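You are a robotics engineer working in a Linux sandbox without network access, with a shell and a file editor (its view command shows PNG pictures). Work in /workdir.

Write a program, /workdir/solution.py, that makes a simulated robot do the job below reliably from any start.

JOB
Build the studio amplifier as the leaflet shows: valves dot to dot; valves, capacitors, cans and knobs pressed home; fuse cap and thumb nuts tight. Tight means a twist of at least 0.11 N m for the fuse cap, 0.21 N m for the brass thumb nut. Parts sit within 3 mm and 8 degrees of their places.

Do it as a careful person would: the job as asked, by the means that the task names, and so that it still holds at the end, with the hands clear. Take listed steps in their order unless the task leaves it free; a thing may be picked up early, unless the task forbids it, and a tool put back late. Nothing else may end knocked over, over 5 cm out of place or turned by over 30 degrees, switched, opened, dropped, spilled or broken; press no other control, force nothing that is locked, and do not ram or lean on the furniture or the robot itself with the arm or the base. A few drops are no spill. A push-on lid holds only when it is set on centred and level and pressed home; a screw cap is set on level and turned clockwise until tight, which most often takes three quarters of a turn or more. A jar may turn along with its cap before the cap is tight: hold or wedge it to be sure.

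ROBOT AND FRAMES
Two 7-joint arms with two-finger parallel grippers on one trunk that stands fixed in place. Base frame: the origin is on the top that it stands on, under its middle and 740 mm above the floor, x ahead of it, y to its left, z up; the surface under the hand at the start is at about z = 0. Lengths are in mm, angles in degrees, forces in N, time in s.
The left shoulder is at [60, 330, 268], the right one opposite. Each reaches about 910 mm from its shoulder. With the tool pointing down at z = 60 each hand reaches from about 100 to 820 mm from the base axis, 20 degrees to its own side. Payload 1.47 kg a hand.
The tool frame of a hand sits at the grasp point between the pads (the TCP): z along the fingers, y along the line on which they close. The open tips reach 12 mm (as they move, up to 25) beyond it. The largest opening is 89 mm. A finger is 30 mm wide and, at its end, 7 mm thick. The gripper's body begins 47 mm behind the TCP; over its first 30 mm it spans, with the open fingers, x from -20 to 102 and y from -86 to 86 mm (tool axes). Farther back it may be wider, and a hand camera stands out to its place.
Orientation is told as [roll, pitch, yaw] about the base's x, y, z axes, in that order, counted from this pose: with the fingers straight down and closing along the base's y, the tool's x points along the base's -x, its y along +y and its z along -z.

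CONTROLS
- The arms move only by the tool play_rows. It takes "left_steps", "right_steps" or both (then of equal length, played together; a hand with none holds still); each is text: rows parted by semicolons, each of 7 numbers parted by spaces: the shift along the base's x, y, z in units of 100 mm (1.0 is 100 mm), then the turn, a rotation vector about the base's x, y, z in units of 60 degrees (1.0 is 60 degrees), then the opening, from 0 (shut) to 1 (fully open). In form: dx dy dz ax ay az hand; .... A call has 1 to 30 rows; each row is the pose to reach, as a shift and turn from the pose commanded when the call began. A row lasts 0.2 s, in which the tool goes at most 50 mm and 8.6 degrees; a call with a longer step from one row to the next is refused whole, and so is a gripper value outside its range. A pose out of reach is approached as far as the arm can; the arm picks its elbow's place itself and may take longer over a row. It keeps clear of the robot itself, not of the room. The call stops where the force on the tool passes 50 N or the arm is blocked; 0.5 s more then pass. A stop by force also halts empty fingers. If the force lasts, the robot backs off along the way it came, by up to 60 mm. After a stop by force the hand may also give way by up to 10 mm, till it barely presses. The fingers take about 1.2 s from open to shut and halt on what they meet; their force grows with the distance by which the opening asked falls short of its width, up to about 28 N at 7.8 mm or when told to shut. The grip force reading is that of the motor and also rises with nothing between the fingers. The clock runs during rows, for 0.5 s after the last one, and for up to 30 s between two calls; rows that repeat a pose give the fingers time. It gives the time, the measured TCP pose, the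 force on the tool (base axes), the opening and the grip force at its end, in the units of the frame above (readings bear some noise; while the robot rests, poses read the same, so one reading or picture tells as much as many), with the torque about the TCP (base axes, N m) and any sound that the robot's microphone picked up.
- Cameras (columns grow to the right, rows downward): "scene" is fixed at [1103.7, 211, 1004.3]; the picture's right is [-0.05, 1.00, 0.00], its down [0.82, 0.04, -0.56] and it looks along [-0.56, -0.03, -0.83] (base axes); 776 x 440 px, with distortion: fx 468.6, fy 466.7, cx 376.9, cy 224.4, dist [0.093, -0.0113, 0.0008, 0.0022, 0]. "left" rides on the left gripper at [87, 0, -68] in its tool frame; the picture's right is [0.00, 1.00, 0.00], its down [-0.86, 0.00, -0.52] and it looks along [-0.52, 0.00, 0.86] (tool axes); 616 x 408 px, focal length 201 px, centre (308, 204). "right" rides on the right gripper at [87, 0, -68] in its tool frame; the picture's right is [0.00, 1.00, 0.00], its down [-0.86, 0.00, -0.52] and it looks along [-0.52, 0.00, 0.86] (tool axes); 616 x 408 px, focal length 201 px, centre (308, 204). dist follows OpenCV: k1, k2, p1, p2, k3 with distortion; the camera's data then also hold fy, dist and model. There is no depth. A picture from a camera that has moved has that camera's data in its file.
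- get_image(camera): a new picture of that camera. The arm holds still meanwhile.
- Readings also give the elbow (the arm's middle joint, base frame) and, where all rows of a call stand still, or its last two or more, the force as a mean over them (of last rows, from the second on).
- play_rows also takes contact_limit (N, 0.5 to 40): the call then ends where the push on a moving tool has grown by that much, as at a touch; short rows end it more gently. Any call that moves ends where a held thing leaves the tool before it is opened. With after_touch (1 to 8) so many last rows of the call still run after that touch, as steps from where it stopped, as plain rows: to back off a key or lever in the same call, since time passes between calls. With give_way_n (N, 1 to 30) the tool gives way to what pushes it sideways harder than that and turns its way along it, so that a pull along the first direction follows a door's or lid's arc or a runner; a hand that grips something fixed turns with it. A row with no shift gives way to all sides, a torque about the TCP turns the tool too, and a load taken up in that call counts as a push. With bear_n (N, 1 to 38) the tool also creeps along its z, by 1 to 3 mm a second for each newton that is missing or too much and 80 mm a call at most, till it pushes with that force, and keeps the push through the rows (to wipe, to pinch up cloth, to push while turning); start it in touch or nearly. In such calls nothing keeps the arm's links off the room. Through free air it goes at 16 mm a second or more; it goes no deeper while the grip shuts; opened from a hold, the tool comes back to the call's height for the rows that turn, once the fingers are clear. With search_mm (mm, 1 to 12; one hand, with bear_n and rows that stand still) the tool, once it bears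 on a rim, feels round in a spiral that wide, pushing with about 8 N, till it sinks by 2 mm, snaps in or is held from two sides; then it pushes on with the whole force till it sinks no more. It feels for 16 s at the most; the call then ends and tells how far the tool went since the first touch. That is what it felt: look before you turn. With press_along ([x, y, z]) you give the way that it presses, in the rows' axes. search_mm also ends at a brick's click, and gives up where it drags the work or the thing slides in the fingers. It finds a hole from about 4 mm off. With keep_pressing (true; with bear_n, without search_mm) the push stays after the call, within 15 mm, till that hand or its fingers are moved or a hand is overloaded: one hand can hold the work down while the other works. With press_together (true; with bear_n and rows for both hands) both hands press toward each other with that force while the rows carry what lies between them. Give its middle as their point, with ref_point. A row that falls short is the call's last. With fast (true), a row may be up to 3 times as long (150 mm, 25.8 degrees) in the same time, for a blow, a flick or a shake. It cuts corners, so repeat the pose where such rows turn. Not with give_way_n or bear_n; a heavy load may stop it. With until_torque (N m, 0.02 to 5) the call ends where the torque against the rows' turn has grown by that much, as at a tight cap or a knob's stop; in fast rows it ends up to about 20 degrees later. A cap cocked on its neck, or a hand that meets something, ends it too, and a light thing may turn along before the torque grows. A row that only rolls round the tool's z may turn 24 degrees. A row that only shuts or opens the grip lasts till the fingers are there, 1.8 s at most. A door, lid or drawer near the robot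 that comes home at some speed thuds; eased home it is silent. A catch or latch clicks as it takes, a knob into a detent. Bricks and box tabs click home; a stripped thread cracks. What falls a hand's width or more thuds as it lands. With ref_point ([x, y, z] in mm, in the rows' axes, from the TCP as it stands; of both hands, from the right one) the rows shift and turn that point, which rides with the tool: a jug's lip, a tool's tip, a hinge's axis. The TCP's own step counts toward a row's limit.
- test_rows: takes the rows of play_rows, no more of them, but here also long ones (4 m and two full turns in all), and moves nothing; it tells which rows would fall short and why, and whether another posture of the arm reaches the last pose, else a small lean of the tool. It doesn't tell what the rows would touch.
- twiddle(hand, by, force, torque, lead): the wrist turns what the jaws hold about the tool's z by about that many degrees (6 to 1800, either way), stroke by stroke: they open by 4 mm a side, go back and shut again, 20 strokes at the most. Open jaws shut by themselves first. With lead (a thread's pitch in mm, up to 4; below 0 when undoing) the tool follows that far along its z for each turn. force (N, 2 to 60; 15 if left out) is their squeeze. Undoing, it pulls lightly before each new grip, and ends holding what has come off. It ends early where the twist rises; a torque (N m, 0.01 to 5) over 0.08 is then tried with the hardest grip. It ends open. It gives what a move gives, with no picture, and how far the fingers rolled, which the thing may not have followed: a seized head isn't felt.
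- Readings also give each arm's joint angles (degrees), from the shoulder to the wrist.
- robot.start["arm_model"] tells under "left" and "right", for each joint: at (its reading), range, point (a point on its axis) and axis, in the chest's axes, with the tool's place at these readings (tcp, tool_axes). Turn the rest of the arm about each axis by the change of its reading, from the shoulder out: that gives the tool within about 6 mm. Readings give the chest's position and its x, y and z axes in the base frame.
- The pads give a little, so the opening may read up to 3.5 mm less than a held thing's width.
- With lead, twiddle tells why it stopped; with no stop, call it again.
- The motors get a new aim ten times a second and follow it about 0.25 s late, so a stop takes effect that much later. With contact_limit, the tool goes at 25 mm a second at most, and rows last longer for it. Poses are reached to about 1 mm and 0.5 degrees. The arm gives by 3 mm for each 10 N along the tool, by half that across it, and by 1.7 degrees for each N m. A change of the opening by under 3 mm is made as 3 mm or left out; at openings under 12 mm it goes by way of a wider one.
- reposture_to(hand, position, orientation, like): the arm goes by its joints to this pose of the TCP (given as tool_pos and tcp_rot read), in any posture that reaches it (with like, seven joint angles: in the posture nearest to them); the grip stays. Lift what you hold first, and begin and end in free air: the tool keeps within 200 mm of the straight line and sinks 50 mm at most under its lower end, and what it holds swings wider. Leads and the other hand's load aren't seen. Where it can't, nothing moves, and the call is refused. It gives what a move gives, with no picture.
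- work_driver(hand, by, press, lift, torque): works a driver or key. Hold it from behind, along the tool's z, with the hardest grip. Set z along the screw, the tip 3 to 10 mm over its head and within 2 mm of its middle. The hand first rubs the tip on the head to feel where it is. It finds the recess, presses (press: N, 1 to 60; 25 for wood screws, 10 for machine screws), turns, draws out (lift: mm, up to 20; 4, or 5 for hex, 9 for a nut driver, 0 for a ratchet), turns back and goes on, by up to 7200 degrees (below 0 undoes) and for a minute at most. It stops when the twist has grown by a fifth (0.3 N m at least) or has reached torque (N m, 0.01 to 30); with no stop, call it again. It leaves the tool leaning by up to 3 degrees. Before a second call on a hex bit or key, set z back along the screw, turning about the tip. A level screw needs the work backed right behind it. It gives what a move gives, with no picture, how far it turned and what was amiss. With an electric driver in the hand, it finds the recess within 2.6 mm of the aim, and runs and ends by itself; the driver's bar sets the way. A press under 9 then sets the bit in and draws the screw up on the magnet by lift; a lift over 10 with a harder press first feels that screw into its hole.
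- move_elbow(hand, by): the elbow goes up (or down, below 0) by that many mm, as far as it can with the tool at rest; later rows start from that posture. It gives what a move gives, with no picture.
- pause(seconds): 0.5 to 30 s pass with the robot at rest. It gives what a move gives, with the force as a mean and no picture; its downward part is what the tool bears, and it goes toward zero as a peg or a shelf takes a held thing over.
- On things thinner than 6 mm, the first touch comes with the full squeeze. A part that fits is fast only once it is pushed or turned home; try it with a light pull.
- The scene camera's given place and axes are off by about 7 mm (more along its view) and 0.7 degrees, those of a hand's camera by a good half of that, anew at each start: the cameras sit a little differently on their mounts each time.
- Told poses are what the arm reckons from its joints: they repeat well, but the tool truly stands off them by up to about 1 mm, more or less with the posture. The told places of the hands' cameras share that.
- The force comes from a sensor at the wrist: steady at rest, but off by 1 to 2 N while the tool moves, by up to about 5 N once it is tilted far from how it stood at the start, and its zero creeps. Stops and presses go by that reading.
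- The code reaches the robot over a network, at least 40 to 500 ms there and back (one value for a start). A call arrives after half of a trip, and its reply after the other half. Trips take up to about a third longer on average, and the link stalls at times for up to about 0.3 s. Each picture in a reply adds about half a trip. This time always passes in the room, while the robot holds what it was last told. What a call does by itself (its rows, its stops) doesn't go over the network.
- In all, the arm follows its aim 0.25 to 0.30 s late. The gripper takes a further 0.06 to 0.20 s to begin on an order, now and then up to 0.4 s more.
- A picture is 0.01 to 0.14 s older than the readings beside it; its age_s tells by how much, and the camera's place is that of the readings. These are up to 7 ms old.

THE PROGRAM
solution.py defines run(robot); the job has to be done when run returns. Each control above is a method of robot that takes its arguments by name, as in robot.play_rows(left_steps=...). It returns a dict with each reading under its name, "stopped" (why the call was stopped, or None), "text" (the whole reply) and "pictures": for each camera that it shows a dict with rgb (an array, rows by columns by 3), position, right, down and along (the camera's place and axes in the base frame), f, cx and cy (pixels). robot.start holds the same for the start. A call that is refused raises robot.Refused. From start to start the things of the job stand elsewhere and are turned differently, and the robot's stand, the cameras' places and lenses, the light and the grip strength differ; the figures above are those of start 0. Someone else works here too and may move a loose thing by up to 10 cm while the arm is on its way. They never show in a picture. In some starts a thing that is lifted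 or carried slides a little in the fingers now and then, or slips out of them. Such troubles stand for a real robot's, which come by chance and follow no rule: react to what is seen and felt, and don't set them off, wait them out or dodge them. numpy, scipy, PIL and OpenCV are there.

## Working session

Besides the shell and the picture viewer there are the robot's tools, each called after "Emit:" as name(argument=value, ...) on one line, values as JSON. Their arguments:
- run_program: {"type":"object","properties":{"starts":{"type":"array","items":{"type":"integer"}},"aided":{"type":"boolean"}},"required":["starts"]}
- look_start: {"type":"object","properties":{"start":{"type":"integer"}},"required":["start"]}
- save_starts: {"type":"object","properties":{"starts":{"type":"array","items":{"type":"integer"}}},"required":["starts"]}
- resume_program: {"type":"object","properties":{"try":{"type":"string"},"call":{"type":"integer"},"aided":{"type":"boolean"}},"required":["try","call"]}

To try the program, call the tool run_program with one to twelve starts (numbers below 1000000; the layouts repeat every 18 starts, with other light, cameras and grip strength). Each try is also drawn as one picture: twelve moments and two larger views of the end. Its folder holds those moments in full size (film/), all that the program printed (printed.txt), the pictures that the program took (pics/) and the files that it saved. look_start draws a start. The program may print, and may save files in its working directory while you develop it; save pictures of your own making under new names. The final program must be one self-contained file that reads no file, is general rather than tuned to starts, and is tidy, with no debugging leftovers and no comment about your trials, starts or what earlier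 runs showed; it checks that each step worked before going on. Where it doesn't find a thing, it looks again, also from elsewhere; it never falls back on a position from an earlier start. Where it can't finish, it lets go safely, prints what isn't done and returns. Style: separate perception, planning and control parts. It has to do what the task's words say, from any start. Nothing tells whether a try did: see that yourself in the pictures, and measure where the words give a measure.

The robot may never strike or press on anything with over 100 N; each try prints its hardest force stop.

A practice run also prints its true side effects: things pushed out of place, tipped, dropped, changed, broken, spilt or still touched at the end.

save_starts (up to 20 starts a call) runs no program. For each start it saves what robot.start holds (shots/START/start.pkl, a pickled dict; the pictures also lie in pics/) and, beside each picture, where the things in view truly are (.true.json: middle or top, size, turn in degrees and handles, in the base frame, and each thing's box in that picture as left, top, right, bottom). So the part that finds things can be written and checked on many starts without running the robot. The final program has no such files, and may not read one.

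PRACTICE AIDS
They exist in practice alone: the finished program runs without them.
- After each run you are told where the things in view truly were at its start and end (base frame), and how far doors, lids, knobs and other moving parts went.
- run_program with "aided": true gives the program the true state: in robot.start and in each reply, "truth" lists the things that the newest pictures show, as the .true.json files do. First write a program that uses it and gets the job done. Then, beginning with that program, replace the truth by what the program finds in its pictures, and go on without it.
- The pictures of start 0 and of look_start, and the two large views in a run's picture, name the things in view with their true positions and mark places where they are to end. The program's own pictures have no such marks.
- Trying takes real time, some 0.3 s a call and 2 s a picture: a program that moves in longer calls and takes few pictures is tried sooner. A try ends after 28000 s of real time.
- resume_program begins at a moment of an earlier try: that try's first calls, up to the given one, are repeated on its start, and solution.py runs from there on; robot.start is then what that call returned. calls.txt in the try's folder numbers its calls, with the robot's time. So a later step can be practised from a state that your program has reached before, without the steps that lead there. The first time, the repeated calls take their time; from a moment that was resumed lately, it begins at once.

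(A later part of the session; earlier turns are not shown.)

```bash
cd /workdir && cat src/65_grasps.py
```

```text
# ======================================================================================================================
# Planning: grasps and places
# ======================================================================================================================

SPINS = np.arange(0, 360, 10)
ANY_WAY, EITHER_WAY, ONE_WAY = tuple(SPINS), (0, 180), (0,)
STANDOFF, SHOVE_GAP = 85.0, 5.0


@dataclass
class Handling:
    """How a kind of part is held and put in. Clear, strands, seat and home are heights of its foot over the bench."""
    hold: float              # the height on the part at which the pads take it
    inset: float             # how far the fingertips reach past that point
    lean: int                # how far the tool may lean while it puts the part in
    turns: tuple             # the ways round in which it fits
    clear: float             # nothing of its socket is higher than this
    strands: float           # where it stops if it misses the socket
    seat: float              # how far the hand takes it down
    home: float              # where it ends
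    snaps: bool = False      # whether it has to be pressed home
    torque: float = 0.0      # the twist (N m) to which it is screwed down
    thread: int = 0          # about how far it turns on its way from seat to home
    totter: int = 0          # how far it may be tilted when it is let go and still come to stand


HANDLING = {KNOB: Handling(12, 8, 30, ONE_WAY, 66, 66, 53, 53, snaps=True, totter=20),
            FUSE: Handling(32, 7, 30, ANY_WAY, 77, 77, 57, 52),
            CAP: Handling(17, 9, 30, ANY_WAY, 90, 77, 73, 68, torque=0.2, thread=1080, totter=20),
            CAPACITOR: Handling(68, 16, 0, EITHER_WAY, 50, 50, 37, 37, snaps=True),
            DRIVER: Handling(57, 16, 0, ONE_WAY, 59, 50, 36, 36, snaps=True),
            CAN: Handling(56, 16, 20, EITHER_WAY, 116, 59, 50, 50, snaps=True),
            OUTPUT: Handling(79, 19, 0, ONE_WAY, 50, 50, 36, 36, snaps=True),
            RECTIFIER: Handling(75, 17, 0, ONE_WAY, 50, 50, 36, 36, snaps=True),
            GUARD: Handling(13, 7.5, 20, EITHER_WAY, 170, 164, 153, 150),
            NUT: Handling(11, 6, 20, ANY_WAY, 183, 183, 177.5, 171, torque=0.32, thread=2100, totter=10)}


@dataclass
class Place:
    """Where a part is to be put, in the frame of a fixture, with heights of its foot as in Handling."""
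    fixture: Fixture
    at: tuple
    turns: tuple
    clear: float
    strands: float
    seat: float
    axes: np.ndarray = field(default_factory=lambda: np.eye(3))

    def pose(self, height, angle=0):
        return self.fixture.pose @ pose_of((*self.at, height), turn(Z, angle) @ self.axes)

    def beside(self, shift):
        return replace(self, at=self.at + (shift @ self.fixture.pose[:3, :3])[:2])

    def tilted(self, axes, rise):
        return replace(self, axes=axes, clear=self.clear + rise, strands=self.strands + rise, seat=self.seat + rise)

    @property
    def flat(self):
        return self.seat == self.strands

    def takes(self, height):
        """Whether a part whose foot is at this height has found its way in."""
        return self.flat or height < max(self.seat + 2.5, (self.seat + self.strands) / 2)


def socket_for(kind, at, bench):
    handling = HANDLING[kind]
    return Place(bench.chassis, at, handling.turns, handling.clear, handling.strands, handling.seat)


@dataclass
class Grasp:
    side: str
    grip: np.ndarray         # the tool's pose in the part's frame
    opening: float
    place: Place
    cost: float


@dataclass
class Shove:
    side: str
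    start: np.ndarray        # the poses of the shut fingers
    end: np.ndarray


def grip_on(kind, spin, pitch=0, retreat=0.0):
    if kind is KNOB:
        spin = (spin // 45 + 0.5) * 45                               # the pads lie on two of its eight flats
    handling, axes = HANDLING[kind], tool_axes(spin, pitch)
    return pose_of(handling.hold * Z - (fingertip(kind.width) - handling.inset + retreat) * axes[:, 2], axes)


@lru_cache(maxsize=None)
def spare_grips(kind):
    """The grips that can lift a round part at all, with the fingers pointing toward its +x: their poses, the part's
    size between the pads, and how poor a hold each gives."""
    heights, step, found = np.arange(0.5, kind.height), np.clip(kind.radius // 4, 2, 5), []
    radii, skin = kind.radius_at(heights), np.concatenate([solid.skin(12) for solid in kind.solids])
    shifts = np.arange(0, kind.height / 2 + 16, step)
    shifts = np.r_[-shifts[:0:-1], shifts]
    for pitch, roll in [*product(range(0, 181, 10), (0, 180)), (90, 90), (90, -90)]:
        axes, endwise = tool_axes(0, pitch) @ turn(Z, roll), roll % 180 != 0
        for aside, ahead in product(shifts, shifts):
            deepest = kind.radius - 1.8 - aside * axes[0, 0] - 15 * abs(axes[0, 0])      # for a part that lies flat
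            ahead += deepest / axes[0, 2] % step if axes[0, 2] > 0.7 else 2
            tips = pose_of(kind.height / 2 * Z + axes @ (aside, 0, ahead), axes)
            x, _, z = unplace(tips, heights[:, None] * Z).T
            widest = np.max(radii, where=(abs(x) < 16) & (z < 1), initial=0)
            pinched = (abs(x) < 14) & (z < -1) & (z > -33) & (radii > max(widest - 1, 0))
            if pinched.sum() < (3 if kind.height < 40 else 8):
                continue
            span = kind.height if endwise else 2 * widest + 0.8
            grip = tips @ pose_of(-fingertip(span) * Z)
            if clearance(HAND_SOLIDS, unplace(grip, skin)).min() > 4:
                cost = (1.5 * max(0, 10 - pinched.sum()) + max(0, 8 + z[pinched].min()) + abs(x[pinched].mean()) / 3
                        + abs(heights[pinched].mean() - HANDLING[kind].hold) / 6 + endwise * kind.height / 8)
                found.append((grip, round(span), cost))
    return [np.array(column) for column in zip(*found)]


def backed(tools, distance):
    """Tool poses moved as nearly upward as they can go without the pads touching what lies between them."""
    tools = np.array(tools)
    closing = tools[..., :3, 1]
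    tools[..., :3, 3] += distance * unit(Z - closing[..., 2:] * closing)
    return tools


def tightness(linkage, tools, width, slack, solids):
    """How tight it is to come down to each tool pose and move the fingers there; infinite where it can't be done."""
    tips = np.concatenate([solid.skin(15) for solid in finger_solids(width + slack)[:2]])
    fine = clearance(solids, tips @ tools[:, :3, :3].transpose(0, 2, 1) + tools[:, None, :3, 3], 3).min(axis=1) >= 1.2
    if fine.any():
        joints, reached = linkage.posture_for(np.concatenate([tools[fine], backed(tools[fine], STANDOFF)]))
        fine[fine] = reached.reshape(2, -1).all(axis=0) & (linkage.forearm_clearance(joints[:fine.sum()], solids) > 5)
    room = np.full(len(tools), 10.0)
    for opening, rise in [(width, 0), *product([width + slack], (0, 9, 35, 65))]:
        if fine.any():
            found = hand_clearance(backed(tools[fine], rise), opening, solids)
            room[fine] = np.minimum(room[fine], found if rise else 10)
            fine[fine] = found >= (2.5 if rise else 1.2)
    return np.where(fine, (10 - room) ** 2 / 6, np.inf)


def turning(starts, ends):
    """A small cost for each turn of the hand from one pose to another."""
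    return abs(wrap(bearing(ends[..., :3, 1].T) - bearing(starts[..., :3, 1].T))).T / 120


def slant_cost(up):
    """What speaks against a tool with the vertical along this direction of its frame: pads that are not level with
    each other, or fingers that lie too flat."""
    roll = abs(up[..., 1])
    return np.where((up[..., 2] < -0.3) & (roll < 0.52), 30 * roll, np.inf)


def picking_costs(part, linkage, solids, pitch, slack):
    """Grips from all sides of a part, as deep as the ground allows, and how hard it is to take it by each."""
    kind, slant = part.kind, np.radians(pitch)
    cost = slant_cost(np.array([part.pose[2] @ grip_on(kind, spin, pitch) for spin in SPINS]))
    if kind is GUARD:
        cost[SPINS % 180 != 0] = np.inf
    elif kind.marked_on("side"):
        cost += 6 * ramp(abs(wrap(SPINS - 90)), 20, 70) ** 2         # keeps the dot in the camera's sight
    usable = np.isfinite(cost)
    for retreat in np.arange(0, HANDLING[kind].inset + 7.5 * abs(np.sin(slant)) - 3.5 * abs(np.cos(slant)), 2.0):
        grips = np.array([grip_on(kind, spin, pitch, retreat) for spin in SPINS])
        total = cost + retreat / 8
        if usable.any():
            total[usable] += tightness(linkage, part.pose @ grips[usable], kind.width, slack, solids)
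        if np.isfinite(total).any() or not usable.any():
            break
    return grips, total


def plan_grasp(part, spot, lean, linkages, solids):
    """The easiest of the usual grasps by which a part can be taken and put in a place, or None.
    The linkages are given by side, the preferred arm first."""
    best = None
    choices = [(8 * rank + abs(pitch) / 3 + (14 - slack) / 2, side, pitch, slack)
               for (rank, side), pitch, slack in product(enumerate(linkages), range(-lean, lean + 1, 10), (14, 7))]
    for prior, side, pitch, slack in sorted(choices):
        if best and prior >= best.cost:
            break
        grips, cost = picking_costs(part, linkages[side], solids, pitch, slack)
        cost[part.tried(side, grips)] = np.inf
        if prior + cost.min() + 1 < (best.cost if best else np.inf):
            seats = spot.pose(spot.seat) @ grips
            ends = (np.arange(len(SPINS))[:, None] + np.array(spot.turns) // 10) % len(SPINS)
            seat_cost, needed = np.full(len(SPINS), np.inf), np.unique(ends[np.isfinite(cost)])
            seat_cost[needed] = tightness(linkages[side], seats[needed], part.kind.width, 9, solids)
            total = prior + cost + (seat_cost[ends] + turning((part.pose @ grips)[:, None], seats[ends])).min(axis=1)
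            if total.min() < (best.cost if best else np.inf):
                best = Grasp(side, grips[total.argmin()], part.kind.width + slack, spot, total.min())
    return best


def releases(kind, rest):
    """For each spare grip, how to let the part go on level ground so that it comes to rest tilted by this much
    (0 is upright, 90 lying): its tilt as it is let go, the height of its foot then, and what speaks against that."""
    grips, totter, options = spare_grips(kind)[0], HANDLING[kind].totter, []
    skin = np.concatenate([solid.skin(4) for solid in kind.solids])
    corners = np.concatenate([solid.skin(400) for solid in finger_solids(kind.width) + HAND_SOLIDS])
    margins = np.where(corners[:, 2] < -40, 5, 1.7)
    for tilt in rest + np.arange(0, totter * (rest < 180) + 1, 10):
        up = turn(Y, tilt)[2]
        rise, ups = -(skin @ up).min(), up @ grips[:, :3, :3]
        drop = np.maximum(0, (margins - ups @ corners.T).max(axis=1) - grips[:, :3, 3] @ up - rise)
        cost = (tilt - rest) / 5 + 2 * drop + slant_cost(ups) + (angle_between(ups, -Z) / 25) ** 2
        options.append([np.full(len(grips), tilt), rise + drop, np.where(drop <= 6 * (totter > 0), cost, np.inf)])
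    options = np.array(options)
    return options[options[:, 2].argmin(axis=0), :, np.arange(len(grips))].T


def plan_regrasp(part, rest, places, linkages, solids):
    """An easy grasp of any sort by which a round part can be brought to rest in one of the places, or None."""
    grips, spans, holds = spare_grips(part.kind)
    tilts, rises, letting_go = releases(part.kind, rest)
    spins = np.array([pose_of(axes=turn(Z, spin)) for spin in SPINS])
    ups = np.einsum("si,nij->snj", (part.pose @ spins)[:, 2, :3], grips[:, :3, :3])
    priors = holds + letting_go + slant_cost(ups) + (angle_between(ups, -Z) / 25) ** 2
    order = np.argsort(priors, axis=None)[:np.isfinite(priors).sum()]

    @lru_cache(maxsize=None)
    def best_place(side, index):
        spots = [spot.tilted(turn(Y, tilts[index]), rises[index]) for spot in places]
        ways = [(rank, spot.pose(spot.seat, angle) @ grips[index]) for rank, spot in enumerate(spots) for angle in spot.turns[::3]]
        ranks, seats = (np.array(column) for column in zip(*ways))
        cost = tightness(linkages[side], seats, spans[index], 9, solids) + ranks / len(places)
        return cost.min(), spots[ranks[cost.argmin()]]

    best = None
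    for chunk in np.array_split(order, len(order) // 400 + 1):
        if not places or not len(chunk) or best and priors.flat[chunk[0]] + 6 > best.cost:
            break
        spin, index = np.unravel_index(chunk, priors.shape)
        turned = spins[spin] @ grips[index]
        for (rank, side), slack, span in product(enumerate(linkages), (14, 7), np.unique(spans[index])):
            group = np.flatnonzero((spans[index] == span) & ~part.tried(side, turned))
            cost = priors.flat[chunk[group]] + 8 * rank + (14 - slack) / 2
            if not len(group) or span + slack > FULL_OPENING or best and cost[0] + 6 > best.cost:
                continue
            cost += tightness(linkages[side], part.pose @ turned[group], span, slack, solids)
            for total, i in sorted(zip(cost, group))[:3]:
                if total < (best.cost - 2 if best else np.inf):
                    seat_cost, spot = best_place(side, index[i])
                    if total + seat_cost < (best.cost if best else np.inf):
                        spot = spot.tilted(spot.axes @ spins[spin[i], :3, :3].T, 0)
                        best = Grasp(side, turned[i], span + slack, spot, total + seat_cost)
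    return best


def room_beside(kind, pose, solids):
    """How much room there would be beside a part that rests at this pose."""
    points = np.concatenate([solid.placed(pose).skin(14) for solid in kind.solids])
    return clearance([solid for solid in solids if solid.top > points[:, 2].min() + 3], points, 80).min()


def standing_places(part, bench, shoulder):
    """Free places on its tray where a part can be stood upright: holes for a capacitor's two pins, else flat spots."""
    kind, tray, solids = part.kind, bench.tray_of(part.kind), bench.solids(without=part)
    flats = [at for at in product([0] if kind is GUARD else range(-72, 73, 36), range(-108, 109, 36))
             if all(norm(np.subtract(at, hole)) > 24 for hole in tray.holes)]
    spots, seat = (tray.holes, TRAY_TOP - kind.sunk) if kind is CAPACITOR else (flats, TRAY_TOP)
    places = [Place(tray, at, EITHER_WAY if kind is GUARD else ANY_WAY, TRAY_TOP, TRAY_TOP, seat) for at in spots]

    def awkwardness(spot):
        crowding = max(0, 60 - room_beside(kind, spot.pose(TRAY_TOP), solids))
        return np.inf if crowding > 46 else 4 * crowding + abs(norm(spot.pose(0)[:2, 3] - shoulder[:2]) - 450)

    costs = [awkwardness(spot) for spot in places]
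    return [places[i] for i in np.argsort(costs)[:7] if np.isfinite(costs[i])]


def lying_places(part, bench, linkage):
    """Clear places on or between the fixtures where a part can be laid down so that it is easy to stand up."""
    kind, tray, solids = part.kind, bench.trays[VALVE_TRAY], bench.obstacles(without=part)
    feet, yaws = np.hsplit(np.array(list(product(range(-90, 800, 20), range(-200, 200, 20), [0], range(0, 360, 45)))), [3])
    axes = place(tray.pose, feet[:, None] + np.linspace(0, kind.height, 5)[:, None] * spokes(yaws))
    edges = (axes[:, :, None] + 22 * spokes(np.arange(0, 360, 45))).reshape(len(feet), -1, 3)
    levels = bench.ground(edges)
    usable = (np.ptp(levels, axis=1) == 0) & (levels[:, 0] < PLATE) & (bench.outside(axes).max(axis=1) < -5)
    usable[usable] = clearance(solids, edges[usable] + (levels[usable, :, None] + kind.radius + 5) * Z).min(axis=1) > kind.radius
    grip, chosen = grip_on(kind, 0, 50, HANDLING[kind].inset + 16 - kind.radius), []
    for i in sorted(np.flatnonzero(usable), key=lambda i: norm(axes[i, 2] - part.middle)):
        spot = Place(tray, tuple(feet[i, :2]), tuple(yaws[i]), *[levels[i, 0]] * 3)
        if len(chosen) < 40 and all(spot.turns != other.turns or norm(np.subtract(spot.at, other.at)) > 50 for other in chosen):
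            tool = spot.tilted(turn(Y, 90), kind.radius).pose(spot.seat + kind.radius, *spot.turns) @ grip
            if tightness(linkage, tool[None], kind.width, 14, solids)[0] < 8:
                chosen.append(spot)
    return chosen


def plan_move(part, socket, bench, linkages):
    """The grasp that takes a part to its socket, or else to a place from which that is easier; None if there is none."""
    solids, side = bench.obstacles(without=part), next(iter(linkages))
    grasp = part.upright and plan_grasp(part, socket, HANDLING[part.kind].lean, linkages, solids)
    if grasp:
        return grasp
    stands = standing_places(part, bench, SHOULDERS[side])
    if part.kind is GUARD:
        return next(filter(None, (plan_grasp(part, spot, 30, linkages, solids) for spot in stands)), None)
    return (plan_regrasp(part, 0, stands, linkages, solids)
            or plan_regrasp(part, 90, lying_places(part, bench, linkages[side]), linkages, solids)
            or part.axis[2] < -0.7 and plan_regrasp(part, 180, stands, linkages, solids) or None)


def shifts_to_room(part, bench, solids):
    """Level shifts, as direction and distance, by which a part can slide to where a hand has more room; the best first."""
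    skin = np.concatenate([solid.skin(8) for solid in part.solids])
    walls = [solid for solid in solids if solid.top > skin[:, 2].min() + 3]
    angles, distances = np.arange(0, 360, 15), np.arange(0, 241, 8)
    ways = spokes(angles + bearing(part.axis))
    shifts = ways[:, None] * distances[:, None]
    middles, touching = part.middle + shifts, min(clearance(walls, skin).min(), 0)
    free = ((clearance(walls, shifts[:, :, None] + skin, 1).min(axis=2) > touching - 1.5)
            & (bench.outside(middles) < max(30, bench.outside(part.middle)))
            & ((bench.ground(middles + 12 * ways[:, None]) == PLATE) == (bench.ground(part.middle) == PLATE)))
    heights, needs = np.array([(0, part.kind.radius + 18), (30, 45), (75, 60), (115, 70)]).T
    room = np.minimum((clearance(walls, middles[:, :, None] + heights[:, None] * Z, 80) - needs).min(axis=2), 0)
    aslant = 6 * np.sin(np.radians(2 * angles[:, None])) ** 2 * (abs(part.axis[2]) < 0.7)
    gain = np.where(np.logical_and.accumulate(free, axis=1), room - room[0, 0] - distances / 25 - aslant, 0)
    return [(ways[i], distances[gain[i].argmax()]) for i in np.argsort(-gain.max(axis=1)) if gain[i].max() > 2]


def plan_shove(part, bench, linkages):
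    """How shut fingers can push a part that no grasp reaches to where there is more room, or None."""
    solids, fingers = bench.obstacles(without=part), np.concatenate([solid.skin(7) for solid in finger_solids(0)[:4]])
    leans = [(0, 0), *product((20, 40), range(0, 360, 45))]
    for way, distance in shifts_to_room(part, bench, solids):
        starts, priors = [], []
        for heading, (lean, toward), aside, rise in product(range(0, 360, 90), leans, (0, -0.5, 0.5), (-0.4, 0.3)):
            axes = turn(spokes(toward), lean) @ tool_axes(bearing(way) + heading)
            tips = part.middle + aside * part.kind.radius * np.cross(Z, way) - fingertip(0) * axes[:, 2]
            tips[2] = part.middle[2] + rise * part.kind.radius - (fingers @ axes[2]).min()
            gaps = clearance(part.solids, tips + fingers @ axes.T - np.arange(0, 120, 2)[:, None, None] * way).min(axis=1)
            starts.append(pose_of(tips - 2 * np.argmax(gaps > SHOVE_GAP - 1) * way, axes))
            priors.append(lean / 10 + 6 * abs(aside) + 3 * rise + 2 * (heading % 180 == 0))
        for side, linkage in linkages.items():
            cost = priors + tightness(linkage, np.array(starts), 0, 0, [*solids, *part.solids])
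            for i in np.argsort(cost)[:min(40, np.isfinite(cost).sum())]:
                end = shifted(starts[i], (distance + SHOVE_GAP) * way)
                if np.isfinite(tightness(linkage, np.array(glide(starts[i], end, 12, 8)), 0, 0, solids)).all():
                    return Shove(side, starts[i], end)
    return None


def plan_turn(linkage, tool, load, spot, solids):
    """Which way round to put a held part in a place, or None if no way leaves room for the hand."""
    seats = np.array([spot.pose(spot.seat + 2, angle) @ inverse(load.pose) for angle in spot.turns])
    cost = tightness(linkage, seats, load.span, 7, solids) + turning(tool, seats)
    return spot.turns[int(cost.argmin())] if np.isfinite(cost.min()) else None


def turning_room(linkage, joints, tool, centre, way, opening, solids):
    """How far a hand can turn about the vertical through a point: anticlockwise for way 1, clockwise for -1."""
    angles = way * np.arange(10, 301, 10)
    tools = np.array([swung(tool, turn(Z, angle), centre) for angle in angles])
    rolled = -linkage.roll * way * joints[6] + abs(angles)
    free = linkage.posture_for(tools)[1] & (rolled < 155) & (hand_clearance(backed(tools, 4), opening, solids) > 4)
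    return 10 * int(np.argmin(np.append(free, False)))


def nearest_side(point):
    return min(SHOULDERS, key=lambda side: norm(SHOULDERS[side] - point))


def rest_pose(side):
    outward = np.sign(SHOULDERS[side][1])
    return pose_of((470, outward * 620, 420), tool_axes(-outward * 30))


def showing_poses(side, roll):
    """Poses high over the bench in which a hand points what it holds toward the other arm's side."""
    toward = -90 * np.sign(SHOULDERS[side][1])
    return [spun(pose_of((x, -toward * 0.7, 450), tool_axes(toward * share, 55)), roll)
            for x, share in product((470, 540, 400), (1, 0.8))]


def facing_poses(part):
    """Poses from which a hand's camera sees the foot and the upper side of a part that the other hand shows."""
    return [camera_on(place(part.pose, 8 * Z), distance, angle, elevation, 90 - elevation - 12)
            for distance, elevation, angle in product((135, 160), (0, 10), fanned(bearing(part.axis), 12, 1))]
```

```bash
cd /workdir && cat src/55_bench.py src/60_planning.py src/20_robot_shape.py; cat lg.sh
```

```text
# ======================================================================================================================
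# Perception: what is known of the bench
# ======================================================================================================================

class Bench:
    """The chassis, the trays and the parts where they were last seen."""

    def __init__(self):
        self.chassis = None
        self.trays = {}          # by their models
        self.loose = []
        self.fitted = []         # in the chassis' frame

    @property
    def fixtures(self):
        return [self.chassis, *self.trays.values()] if self.chassis else []

    @property
    def assembly(self):
        return [Part(part.kind, self.chassis.pose @ part.pose) for part in self.fitted]

    def solids(self, without=None):
        things = [*self.fixtures, *self.assembly, *(part for part in self.loose if part is not without)]
        return [BENCH, *MAST, *COLUMNS, *(solid for thing in things for solid in thing.solids)]

    def obstacles(self, without=None):
        """The solids, and the room that the hands keep out of: all that is low till both trays have been surveyed,
        and then the strip behind the work where the leaflet leans."""
        if len(self.trays) < len(STOCK):
            return [*self.solids(), Solid.box((-200, -900, 0), (1200, 900, 195))]
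        valves, small = self.trays[VALVE_TRAY], self.trays[SMALL_TRAY]
        along = small.pose[:3, 3] - valves.pose[:3, 3]
        frame = pose_of(valves.pose[:3, 3] + along / 2, turn(Z, bearing(along)))
        rear = unplace(frame, small.solids[0].skin(300))[:, 1].max()
        strip = Solid.box((-120, 0, -20), (norm(along) / 2 + 270, 60, 310))
        return [*self.solids(without), strip.placed(frame @ pose_of((rear + 45) * Y, turn(X, -28)))]

    def ground(self, points):
        """The height of what parts would rest on at these points."""
        level = np.zeros(points.shape[:-1])
        for fixture in self.fixtures:
            for shape in [shape for shape in fixture.shapes if shape.half[0] > 30]:
                level[shape.distance(unplace(fixture.pose, points * (1, 1, 0) + (shape.top - 1) * Z)) < 0] = shape.top
        return level

    def outside(self, points):
        """How far points lie outside the outline round all fixtures, within which there surely is bench."""
        corners = np.concatenate([fixture.solids[0].skin(400) for fixture in self.fixtures])
        sides = ConvexHull(corners[:, :2]).equations
        return (points[..., :2] @ sides[:, :2].T + sides[:, 2]).max(axis=-1)

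    @property
    def missing(self):
        kinds = [kind for kinds in STOCK.values() for kind in kinds]
        for part in [*self.loose, *self.fitted]:
            kinds.remove(part.kind)
        return kinds

    def tray_of(self, kind):
        return next(self.trays[model] for model, kinds in STOCK.items() if kind in kinds)

    def add(self, part):
        """Takes in a part that was found. Till its mark is read, it counts as packed square to its tray."""
        if not part.upright:
            level = unplace(part.pose, part.pose[:3, 3] + np.cross(Z, part.axis))
            part.pose = spun(part.pose, bearing(level) - 90)
        elif part.kind is not GUARD:
            part.pose = pose_of(part.pose[:3, 3], self.tray_of(part.kind).pose[:3, :3])
        self.loose.append(part)

# ======================================================================================================================
# Planning: reach and paths
# ======================================================================================================================

class Linkage:
    """An arm's joints, worked out for many postures at once."""

    def __init__(self, model, chest):
        self.zero, self.range = np.array(model["at"]), np.array(model["range"])
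        self.points, self.axes = np.array(model["point"]) + chest, unit(model["axis"])
        self.tool = pose_of(np.array(model["tcp"]) + chest, Rotation.from_matrix(np.array(model["tool_axes"]).T).as_matrix())
        self.roll = np.sign(self.axes[6] @ self.tool[:3, 2])

    def forward(self, joints):
        """Tool poses, and a point on each joint's axis with its direction."""
        chain, points, axes = np.tile(np.eye(4), (len(joints), 1, 1)), [], []
        for point, axis, angles in zip(self.points, self.axes, (joints - self.zero).T):
            points.append(chain[:, :3, :3] @ point + chain[:, :3, 3])
            axes.append(chain[:, :3, :3] @ axis)
            link = np.tile(np.eye(4), (len(joints), 1, 1))
            link[:, :3, :3] = Rotation.from_rotvec(np.radians(angles)[:, None] * axis).as_matrix()
            link[:, :3, 3] = point - link[:, :3, :3] @ point
            chain = chain @ link
        return chain @ self.tool, np.stack(points, axis=1), np.stack(axes, axis=1)

    def solve(self, joints, goals, rounds, elbow_up=False):
        """Postures near the given ones that reach the goals, and by how much (mm) they miss."""
        limits = self.range + (4, -4)
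        limits[3] = (36, 177)                           # keeps the elbow from folding or stretching all the way
        for done in range(rounds + 1):
            tools, points, axes = self.forward(joints)
            twist = Rotation.from_matrix(goals[:, :3, :3] @ tools[:, :3, :3].transpose(0, 2, 1)).as_rotvec()
            error = np.hstack([(goals[:, :3, 3] - tools[:, :3, 3]) / 300, twist])
            if done == rounds or (not elbow_up and np.abs(error).max() < 1e-3):
                break
            slope = np.concatenate([np.cross(axes, tools[:, None, :3, 3] - points) / 300, axes], axis=2)
            if elbow_up:
                slope[:, 2] = 0
            gram = slope.transpose(0, 2, 1) @ slope + 2e-3 * np.eye(6)
            step = (slope @ np.linalg.solve(gram, error[..., None]))[..., 0]
            joints = joints + np.degrees(step) / np.maximum(1, np.abs(step).max(axis=1) / 0.5)[:, None]
            if elbow_up:
                joints[:, 6] = wrap(joints[:, 6])
                limits[6] = (-180, 180)
            joints = np.clip(joints, *limits.T)
        return joints, 300 * norm(error)

    def posture_for(self, goals):
        """The posture with the elbow up for each goal, and whether it reaches the goal with room to spare."""
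        goals = np.asarray(goals)
        wrist = goals[:, :3, 3] - 200 * goals[:, :3, 2] - self.points[0]
        joints = np.tile([0.0, -10, 0, 80, 0, 80, 0], (len(goals), 1))
        joints[:, 0] = bearing(wrist.T) * np.sign(self.axes[0, 2])
        local = self.forward(joints)[0][:, :3, :3].transpose(0, 2, 1) @ goals[:, :3, :3]
        joints[:, 6] = self.roll * np.degrees(np.arctan2(local[:, 1, 0] - local[:, 0, 1], local[:, 0, 0] + local[:, 1, 1]))
        joints, miss = self.solve(joints, goals, 14, elbow_up=True)
        easy = (np.abs(joints[:, 6]) < 165) & (np.abs(joints[:, 4]) < 150) & (joints[:, 5] > 15)
        return joints, (miss < 1) & easy & (self.shoulder_gap(goals) > 0)

    def shoulder_gap(self, tools):
        """How far the hand's camera and the wrist stay from the shoulders' uprights, beyond what the robot insists on."""
        own, other = self.points[0, :2], self.points[0, :2] * (1, -1)
        camera, wrist = (tools[:, :2, :3] @ point + tools[:, :2, 3] for point in (CAMERA_IN_TOOL, -200 * Z))
        return np.min([norm(camera - own) - 165, norm(wrist - own) - 165, norm(camera - other) - 175, norm(wrist - other) - 192], axis=0)

    def forearm_clearance(self, joints, solids):
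        points = self.forward(joints)[1]
        along = np.linspace(0, 1, 7)[:, None]
        forearm = points[:, None, 3] * (1 - along) + points[:, None, 5] * along
        return clearance([solid for solid in solids if solid not in COLUMNS], forearm, 80).min(axis=1) - 55


@lru_cache(maxsize=None)
def hand_skin(opening):
    """Points on the fingers and on the rest of the hand, in the tool's frame."""
    fingers = finger_solids(opening)
    return (np.concatenate([solid.skin(7) for solid in fingers[:6]]),
            np.concatenate([solid.skin(11 if solid.half[2] < 30 else 18) for solid in fingers[6:] + HAND_SOLIDS]))


def hand_clearance(tools, opening, solids, load=()):
    """For each tool pose, the room round the hand and round what it holds (solids in the tool's frame)."""
    tools = np.asarray(tools)
    fingers, body = hand_skin(round(opening))
    points = np.concatenate([body, fingers, *(solid.skin(9) for solid in load)])
    room = clearance(solids, points @ tools[:, :3, :3].transpose(0, 2, 1) + tools[:, None, :3, 3], 30)
    room[:, :len(body)] -= 3
    return room.min(axis=1)


def glide(start, goal, stride, swing, long_way=False, round_about=None):
    """Evenly spaced poses from after the start to the goal, turning about the vertical by the short or the long way,
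    along a straight line or an arc round a point."""
    yaw = wrap(heading_of(goal) - heading_of(start))
    if long_way:
        yaw -= np.copysign(360, yaw)
    rest = rotation_vector(start[:3, :3].T @ turn(Z, -yaw) @ goal[:3, :3])
    centre = np.zeros(3) if round_about is None else round_about
    near, far = start[:3, 3] - centre, goal[:3, 3] - centre
    arc = 0 if round_about is None else bearing(far) - bearing(near)
    far = turn(Z, -arc) @ far
    length = np.hypot(norm(far - near), np.radians(arc) * max(norm(near[:2]), norm(far[:2])))
    count = max(1, int(np.ceil(max(length / stride, np.hypot(yaw, norm(rest)) / swing))))
    return [pose_of(centre + turn(Z, share * arc) @ (near + share * (far - near)),
                    turn(Z, share * yaw) @ start[:3, :3] @ Rotation.from_rotvec(share * rest, degrees=True).as_matrix())
            for share in np.arange(1, count + 1) / count]


def lifted(linkage, tool, height):
    """The pose raised to a height, and drawn toward the shoulder or pushed from it if it is out of reach there."""
    top = shifted(tool, max(0, height - tool[2, 3]) * Z)
    inward = unit((linkage.points[0] - top[:3, 3]) * (1, 1, 0))
    options = [shifted(top, distance * inward) for distance in (0, 20, -30, 45, -60, 80, -100, 120)]
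    return options[int(np.argmax(linkage.posture_for(options)[1]))]


def plan_path(linkage, joints, start, goal, opening, solids, load, lowest=0.0):
    """Legs of poses from start to goal that keep clear of the solids and that the arm can follow, or None."""
    def routes():
        if lowest <= min(start[2, 3], goal[2, 3]):
            yield [goal]
        for height in max(start[2, 3], goal[2, 3], lowest) + np.array([0, 50, 110, 190]):
            yield [lifted(linkage, start, height), lifted(linkage, goal, height), goal]

    needed = min(14, hand_clearance([start, goal], opening, solids, load).min() - 1.5)
    for corners in routes():
        for long_way in (False, True):
            legs = [glide(here, there, 22, 9, long_way and abs(wrap(heading_of(there) - heading_of(here))) > 1,
                          linkage.points[0])
                    for here, there in zip([start] + corners, corners) if not np.allclose(here, there)]
            poses = [pose for leg in legs for pose in leg]
            if not poses:
                return []
            postures = follow(linkage, joints, poses)
            gaps = linkage.shoulder_gap(np.array([start, *poses]))
            if postures is not None and gaps.min() > min(-8, gaps[0] - 2):
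                if (linkage.forearm_clearance(postures, solids).min() > 0
                        and hand_clearance(poses, opening, solids, load).min() >= needed):
                    return legs
                break
    return None


def follow(linkage, joints, poses):
    """The postures that the arm takes along these poses, or None if it falls short."""
    postures = [np.array([joints], float)]
    for pose in poses:
        posture, miss = linkage.solve(postures[-1], pose[None], 4)
        if miss[0] > 8:
            return None
        postures.append(posture)
    return np.concatenate(postures[1:])


def camera_on(target, distance, heading, elevation, lean=None):
    """The tool pose whose camera looks at the target along this heading, down by this elevation."""
    sight = turn(Z, heading) @ turn(Y, elevation) @ X
    axes = tool_axes(heading, 90 - elevation - CAMERA_TILT if lean is None else lean)
    return pose_of(target - distance * sight - axes @ CAMERA_IN_TOOL, axes)


def first_free(linkage, tools, opening, solids, room=15, load=()):
    """The first of these tool poses that the arm can take with this much room, or None."""
    if len(tools):
        joints, reachable = linkage.posture_for(tools)
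        for tool in np.array(tools)[reachable & (linkage.forearm_clearance(joints, solids) > 12)]:
            if hand_clearance([tool], opening, solids, load)[0] >= room:
                return tool
    return None


def fanned(angle, step, count):
    """An angle, followed by its neighbours on either side."""
    return angle + step * np.array(sorted(range(-count, count + 1), key=abs))


def overviews(centre, heading, distance):
    """Poses from which a hand's camera sees the surroundings of a point, the best first."""
    return [camera_on(centre, distance, angle, elevation, lean)
            for elevation, lean in ((66, 0), (75, 0), (70, -10), (66, 14), (84, -10)) for angle in fanned(heading, 15, 2)]


def close_ups(point, heading, solids):
    """Poses from which a hand's camera sees a point from nearby and aslant, the best first."""
    options = [(abs(angle - heading) / 15 + abs(elevation - 47) / 8 + (distance - 165) / 25 + aside / 25,
                camera_on(point, distance, angle, elevation, 90 - elevation - aside))
               for angle, elevation, distance, aside in product(fanned(heading, 18, 4), (37, 47, 57, 68), (165, 205, 250), (8, 30))]
    tools = np.array([tool for _, tool in sorted(options, key=lambda option: option[0])])
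    eyes = tools[:, :3, :3] @ CAMERA_IN_TOOL + tools[:, :3, 3]
    return tools[free_range(solids, point, eyes) > norm(eyes - point)]

# ======================================================================================================================
# Dimensions: the robot
# ======================================================================================================================

FULL_OPENING = 88.8
CAMERA_IN_TOOL = np.array([87.3, 0.0, -68.0])
CAMERA_TILT = 31.1                                   # between the fingers and the hand camera's line of sight
SHOULDERS = {"left": np.array([60.0, 330.0, 268.0]), "right": np.array([60.0, -330.0, 268.0])}

MAST = [Solid.cylinder(-2, 0, 0, 44, 50),            # between the arms: foot, neck, bracket and tube
        Solid.box((-45, -32, 40), (38, 32, 90)),
        Solid.box((-142, -30, 85), (69, 30, 112)),
        Solid.cylinder(0, 0, 0, 700, 30).placed(pose_of((-4, 0, 110), turn(Y, -17)))]
COLUMNS = [Solid.cylinder(x, y, 0, 330, 68) for x, y, _ in SHOULDERS.values()]
BENCH = Solid.box((-1500, -1500, -100), (1500, 1500, 0))


def fingertip(opening):
    """How far the fingers reach beyond the TCP at an opening."""
    return 55 * np.sqrt(1 - ((opening - 18) / 110) ** 2) - 30


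def finger_solids(opening):
    """The two fingers with their links, in the tool's frame."""
    tip, pad = fingertip(opening), opening / 2
    steps = [(15, 0, 7, tip - 12, tip), (15, 0, 12, tip - 37, tip - 12), (15, 3, 22, tip - 50, tip - 37),
             (19, 8, 41, -77, tip - 50)]
    return [Solid.box((-x, min(s * (pad + a), s * (pad + b)), low), (x, max(s * (pad + a), s * (pad + b)), high))
            for x, a, b, low, high in steps for s in (-1, 1)]


HAND_SOLIDS = [Solid.box((-20, -50, -77), (20, 50, -47)),        # palm
               Solid.box((-33, -54, -150), (33, 54, -72)),       # housing
               Solid.box((-62, -21, -135), (-33, 21, -82)),      # the box on its front
               Solid.box((20, -38, -90), (66, 38, -47)),         # the camera's bracket
               Solid.box((66, -26, -100), (104, 26, -47)),       # camera
               Solid.box((33, -15, -150), (95, 15, -90)),        # the camera's stalk
               Solid.cylinder(0, 0, -280, -150, 52)]             # wrist


#!/bin/bash
# lg.sh RUN FROMPATTERN NLINES : log without travel and pictures
grep -v ' fast p\|^  pic' runs/$1/log.txt | grep -A${3:-40} -m${4:-1} -- "$2" | sed -e 's/  */ /g; s/\[ /[/g; s/ \]/]/g; s/\. / /g; s/\.\]/]/g; s/, /,/g; s/-0\.0\([],]\)/0\1/g; s/0\.0\([],]\)/0\1/g; s/stopped in row/row/; s/the [a-z]* tool went since the first touch/went/; s/it sank and bears again,or is held from two sides/SANK/; s/the torque grew by the amount asked/TORQUE/' | cut -c1-${5:-190}
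```

```bash
cd /workdir && grep -vE '^  (#|pic)' runs/014_start90/log.txt | sed -n '/^STEP/,$p' | sed -e 's/  */ /g; s/\[ /[/g; s/ \]/]/g' | cut -c1-190 | head -90
```

```text
STEP knob (-8, -68) cpu59
EXAMINE knob True 0.66 e[-0. 0.7 -0.] yaw0.2 tilt0.0/0 [677. 189.7 20. 37.2 0.] mark -179.9
GRASP knob left from tilt0 [677. 189.7 29.] spin-202 pitch0 cost0.1 open40 socket
CONFIRM knob True 0.64 e[-0. 0.8 -0.] yaw0.2 tilt0.0/0 mark 1.5
DROP knob
!! Setback: the knob slipped out of the fingers.
RECOVER
STOCK [array([533.6, 108.9, 210.2]), array([677. , 189.8, 29.])] ['knob']
SEARCH 20 cpu26 [('knob', 0.27, array([662.6, 51.8, 18. , 180. , 180.]))]
EXAMINE knob True 0.59 e[0.6 0.8 0.] yaw-28.0 tilt180.0/180 [661.6 51.8 18. -90. 180.] mark -
STOCK () []
STEP knob (-8, -68) cpu94
GRASP knob left from tilt180 [661.6 51.8 9.] spin90 pitch180 cost1.2 open40 to tilt180 seat38.0 [690.6 202.5]
CONFIRM knob True 0.60 e[0.7 0.6 0.] yaw-28.0 tilt180.0/180 mark -
LOAD knob True 0.53 slid0 e[0.2 0.6 0.] yaw-26.9 tilt178.7/180 mark None in tool [-0.1 0.4 10.] [-1.4 -0. 57.]
LOAD knob True 0.38 slid0 e[0.7 0.4 0.8] yaw-26.9 tilt179.4/179 mark None in tool [0.2 0.4 10.4] [-1.6 -0. 57.]
EXAMINE knob True 0.56 e[0. 1.1 0.] yaw-25.9 tilt180.0/180 [691. 203.1 38. -82.9 180.] mark -
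GRASP knob left from tilt180 [691. 203.1 29.] spin-100 pitch180 cost1.3 open40 to tilt180 seat38.0 [690.6 202.5]
CONFIRM knob True 0.33 e[0.1 0.7 0.] yaw-25.9 tilt180.0/180 mark -
LOAD knob True 0.30 slid1 e[1.1 1.2 2.4] yaw-25.7 tilt170.0/180 mark None in tool [2.1 -0.3 9.] [-10. -0. 56.1]
LOAD knob True 0.39 slid0 e[0.6 0.7 1.8] yaw-25.8 tilt179.6/170 mark None in tool [2.3 -0.7 9.8] [-9.6 -0. 56.2]
LOAD knob True 0.48 slid0 e[1.2 1.2 1.1] yaw-25.8 tilt179.2/170 mark None in tool [2.4 -0.3 10.2] [-9.3 -0. 56.2]
EXAMINE knob True 0.58 e[-0.1 0.4 0.] yaw-29.9 tilt180.0/180 [690.9 203.4 38. -82.9 180.] mark -
GRASP knob left from tilt180 [690.9 203.4 29.] spin80 pitch180 cost1.2 open40 to tilt180 seat38.0 [690.6 202.5]
CONFIRM knob True 0.58 e[0.1 0.3 0.] yaw-29.9 tilt180.0/180 mark -
LOAD knob True 0.50 slid0 e[1.3 0.6 0.] yaw-30.9 tilt179.8/180 mark None in tool [-0.8 0.4 10.1] [-0.1 -0. 57.]
LOAD knob True 0.38 slid1 e[-0. 0.8 0.8] yaw-30.9 tilt175.2/180 mark None in tool [0.8 0.2 9.9] [-4.9 -0. 56.8]
EXAMINE knob True 0.58 e[0.1 0.9 0.] yaw-31.9 tilt180.0/180 [690.1 202.9 38. -82.9 180.] mark -
GRASP knob left from tilt180 [690.1 202.9 29.] spin80 pitch180 cost1.2 open40 to tilt180 seat38.0 [690.6 202.5]
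CONFIRM knob True 0.58 e[0.2 0.5 0.] yaw-31.9 tilt180.0/180 mark -
LOAD knob True 0.48 slid0 e[0.8 1.1 -0.1] yaw-32.8 tilt179.4/179 mark None in tool [0. 0.5 11.1] [-0.4 0. 57.]
LOAD knob True 0.41 slid1 e[-4.6 -2. 5.4] yaw-32.9 tilt179.4/180 mark None in tool [5.4 0.2 6.] [-0.7 -0. 57.]
EXAMINE knob True 0.55 e[0.6 0.8 0.] yaw-32.9 tilt180.0/180 [695.6 203.8 38. -82.9 180.] mark -
GRASP knob left from tilt180 [695.6 203.8 29.] spin70 pitch180 cost1.3 open40 to tilt180 seat38.0 [690.6 202.5]
CONFIRM knob True 0.51 e[0.4 0.7 0.] yaw-32.9 tilt180.0/180 mark -
LOAD knob True 0.50 slid0 e[0.1 1. 0.3] yaw-33.0 tilt179.7/180 mark None in tool [-0. 0.2 10.2] [-0.3 -0. 57.]
LOAD knob True 0.29 slid0 e[-0. 0.2 0.3] yaw-33.5 tilt179.6/180 mark None in tool [0.4 0.1 10.7] [-0.4 -0. 57.]
EXAMINE knob True 0.57 e[0.6 1.2 0.] yaw-32.9 tilt180.0/180 [690.6 203.2 38. -82.9 180.] mark -
GRASP knob left from tilt180 [690.6 203.2 29.] spin-110 pitch180 cost1.2 open40 to tilt180 seat38.0 [690.6 202.5]
CONFIRM knob True 0.36 e[0.7 1.2 0.] yaw-32.9 tilt180.0/180 mark -
LOAD knob True 0.29 slid1 e[1.8 1. 2.2] yaw-33.8 tilt176.1/180 mark None in tool [1.9 -0.4 8.] [-3.8 -0. 56.9]
LOAD knob True 0.46 slid0 e[1.4 1.8 2.5] yaw-34.2 tilt179.8/176 mark None in tool [2.3 -0.8 8.9] [-3.4 -0. 56.9]
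EXAMINE knob True 0.58 e[-0.1 0.8 0.] yaw-34.9 tilt180.0/180 [689.9 201.8 38. -82.9 180.] mark -
GRASP knob left from tilt180 [689.9 201.8 29.] spin-110 pitch180 cost1.2 open40 to tilt180 seat38.0 [690.6 202.5]
CONFIRM knob True 0.33 e[0.2 0.7 0.] yaw-34.9 tilt180.0/180 mark -
LOAD knob True 0.26 slid0 e[1. 0.1 0.2] yaw-35.9 tilt179.7/179 mark None in tool [-0.5 -0.2 10.4] [-0.6 -0.1 57.]
LOAD knob True 0.40 slid0 e[0.7 0.4 1.1] yaw-35.9 tilt179.7/179 mark None in tool [-0.1 -0.2 10.3] [-0.6 -0. 57.]
EXAMINE knob True 0.59 e[0.5 0.5 0.] yaw-35.9 tilt180.0/180 [690.5 202.5 38. -82.9 180.] mark -
GRASP knob left from tilt180 [690.5 202.5 29.] spin-110 pitch180 cost1.2 open40 to tilt180 seat38.0 [690.6 202.5]
CONFIRM knob True 0.38 e[0.6 0.6 0.] yaw-35.9 tilt180.0/180 mark -
LOAD knob True 0.30 slid1 e[-1.9 -0.6 -1.6] yaw-36.7 tilt175.2/180 mark None in tool [-2.1 -0.2 12.] [-4.7 -0. 56.8]
LOAD knob True 0.48 slid0 e[-1.6 0.2 -1.] yaw-36.9 tilt179.8/175 mark None in tool [-1.8 -0.2 11.5] [-4.8 -0. 56.8]
!! Setback: the knob cannot be taken so that it fits.
RECOVER
STOCK () []
EXAMINE knob True 0.58 e[0. 1.1 0.] yaw-39.9 tilt180.0/180 [693. 204.1 38. -82.9 180.] mark -
STEP knob (-8, -68) cpu118
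GRASP knob left from tilt180 [693. 204.1 29.] spin-110 pitch180 cost1.2 open40 to tilt180 seat38.0 [690.6 202.5]
CONFIRM knob True 0.37 e[0.3 1.1 0.] yaw-39.9 tilt180.0/180 mark -
LOAD knob True 0.28 slid0 e[0.1 1.2 0.] yaw-40.9 tilt179.8/179 mark None in tool [-0.4 -0.2 10.4] [-0.5 -0. 57.]
LOAD knob True 0.38 slid0 e[0.2 0.4 0.2] yaw-40.9 tilt179.7/179 mark None in tool [-0.6 -0.3 10.2] [-0.5 -0.1 57.]
EXAMINE knob True 0.59 e[0.5 0.6 0.] yaw-40.9 tilt180.0/180 [691.5 202.6 38. -82.9 180.] mark -
GRASP knob left from tilt180 [691.5 202.6 29.] spin-110 pitch180 cost1.2 open40 to tilt180 seat38.0 [690.6 202.5]
CONFIRM knob True 0.33 e[0.5 0.5 0.] yaw-40.9 tilt180.0/180 mark -
LOAD knob False 0.23 slid0 e[0.4 0.2 -0.3] yaw-40.9 tilt179.6/179 mark - in tool [-0. -0. 10.9] [0. 0. 57.]
LOAD knob True 0.37 slid0 e[-0.2 0.1 0.8] yaw-40.9 tilt179.3/180 mark None in tool [-0.3 -0.1 10.2] [-0.5 -0. 57.]
EXAMINE knob True 0.55 e[0.4 0.4 0.] yaw-41.9 tilt180.0/180 [691.4 202.4 38. -82.9 180.] mark -
GRASP knob left from tilt180 [691.4 202.4 29.] spin-110 pitch180 cost1.2 open40 to tilt180 seat38.0 [690.6 202.5]
CONFIRM knob True 0.38 e[0.4 0.4 0.] yaw-41.9 tilt180.0/180 mark -
LOAD knob True 0.23 slid0 e[0.3 0.3 0.6] yaw-41.9 tilt179.8/180 mark None in tool [-0.4 0.2 10.2] [-0.5 -0. 57.]
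LOAD knob True 0.37 slid0 e[-0.2 0.6 0.1] yaw-41.9 tilt179.8/180 mark None in tool [-0.3 -0.1 10.2] [-0.5 -0. 57.]
EXAMINE knob True 0.55 e[0.3 0.6 0.] yaw-41.9 tilt180.0/180 [691.3 203.6 38. -82.9 180.] mark -
GRASP knob left from tilt180 [691.3 203.6 29.] spin-110 pitch180 cost1.2 open40 to tilt180 seat38.0 [690.6 202.5]
CONFIRM knob True 0.34 e[0.5 0.3 0.] yaw-41.9 tilt180.0/180 mark -
LOAD knob True 0.23 slid0 e[0.7 0.2 -0.4] yaw-42.9 tilt179.8/180 mark None in tool [-0.2 0.1 10.3] [-0.4 -0. 57.]
LOAD knob True 0.37 slid0 e[0.4 0.2 0.1] yaw-42.9 tilt179.7/180 mark None in tool [-0.3 -0.1 10.3] [-0.5 -0. 57.]
EXAMINE knob True 0.58 e[-0.1 0.6 0.] yaw-42.9 tilt180.0/180 [690.9 202.6 38. -82.9 180.] mark -
GRASP knob left from tilt180 [690.9 202.6 29.] spin-110 pitch180 cost1.2 open40 to tilt180 seat38.0 [690.6 202.5]
CONFIRM knob True 0.37 e[-0.1 0.6 0.] yaw-42.9 tilt180.0/180 mark -
LOAD knob True 0.28 slid1 e[3.6 2.6 3.3] yaw-41.9 tilt178.4/180 mark None in tool [3. 0. 7.2] [-1.6 -0. 57.]
LOAD knob True 0.45 slid0 e[3.3 2.3 3.9] yaw-41.9 tilt179.7/178 mark None in tool [3.2 -0. 7.1] [-1.7 -0. 57.]
EXAMINE knob True 0.59 e[0.7 0.7 0.] yaw-41.9 tilt180.0/180 [687.7 201.7 38. -82.9 180.] mark -
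GRASP knob left from tilt180 [687.7 201.7 29.] spin-110 pitch180 cost1.2 open40 to tilt180 seat38.0 [690.6 202.5]
CONFIRM knob True 0.35 e[0.8 0.5 0.] yaw-41.9 tilt180.0/180 mark -
LOAD knob True 0.28 slid1 e[3.3 1.4 3.4] yaw-41.9 tilt177.9/180 mark None in tool [3.3 -0. 7.6] [-2.3 -0. 57.]
LOAD knob True 0.45 slid0 e[3.2 1.8 3.4] yaw-41.9 tilt179.6/178 mark None in tool [3.4 -0. 7.5] [-2.3 -0. 57.]
EXAMINE knob True 0.58 e[0.2 1.1 0.] yaw-41.9 tilt180.0/180 [688.2 201.1 38. -82.9 180.] mark -
GRASP knob left from tilt180 [688.2 201.1 29.] spin-110 pitch180 cost1.2 open40 to tilt180 seat38.0 [690.6 202.5]
CONFIRM knob True 0.33 e[0.4 1.3 0.] yaw-41.9 tilt180.0/180 mark -
LOAD knob True 0.30 slid1 e[5.3 3. 4.9] yaw-42.0 tilt178.6/180 mark None in tool [4.6 -0.1 5.7] [-1.4 -0. 57.]
```

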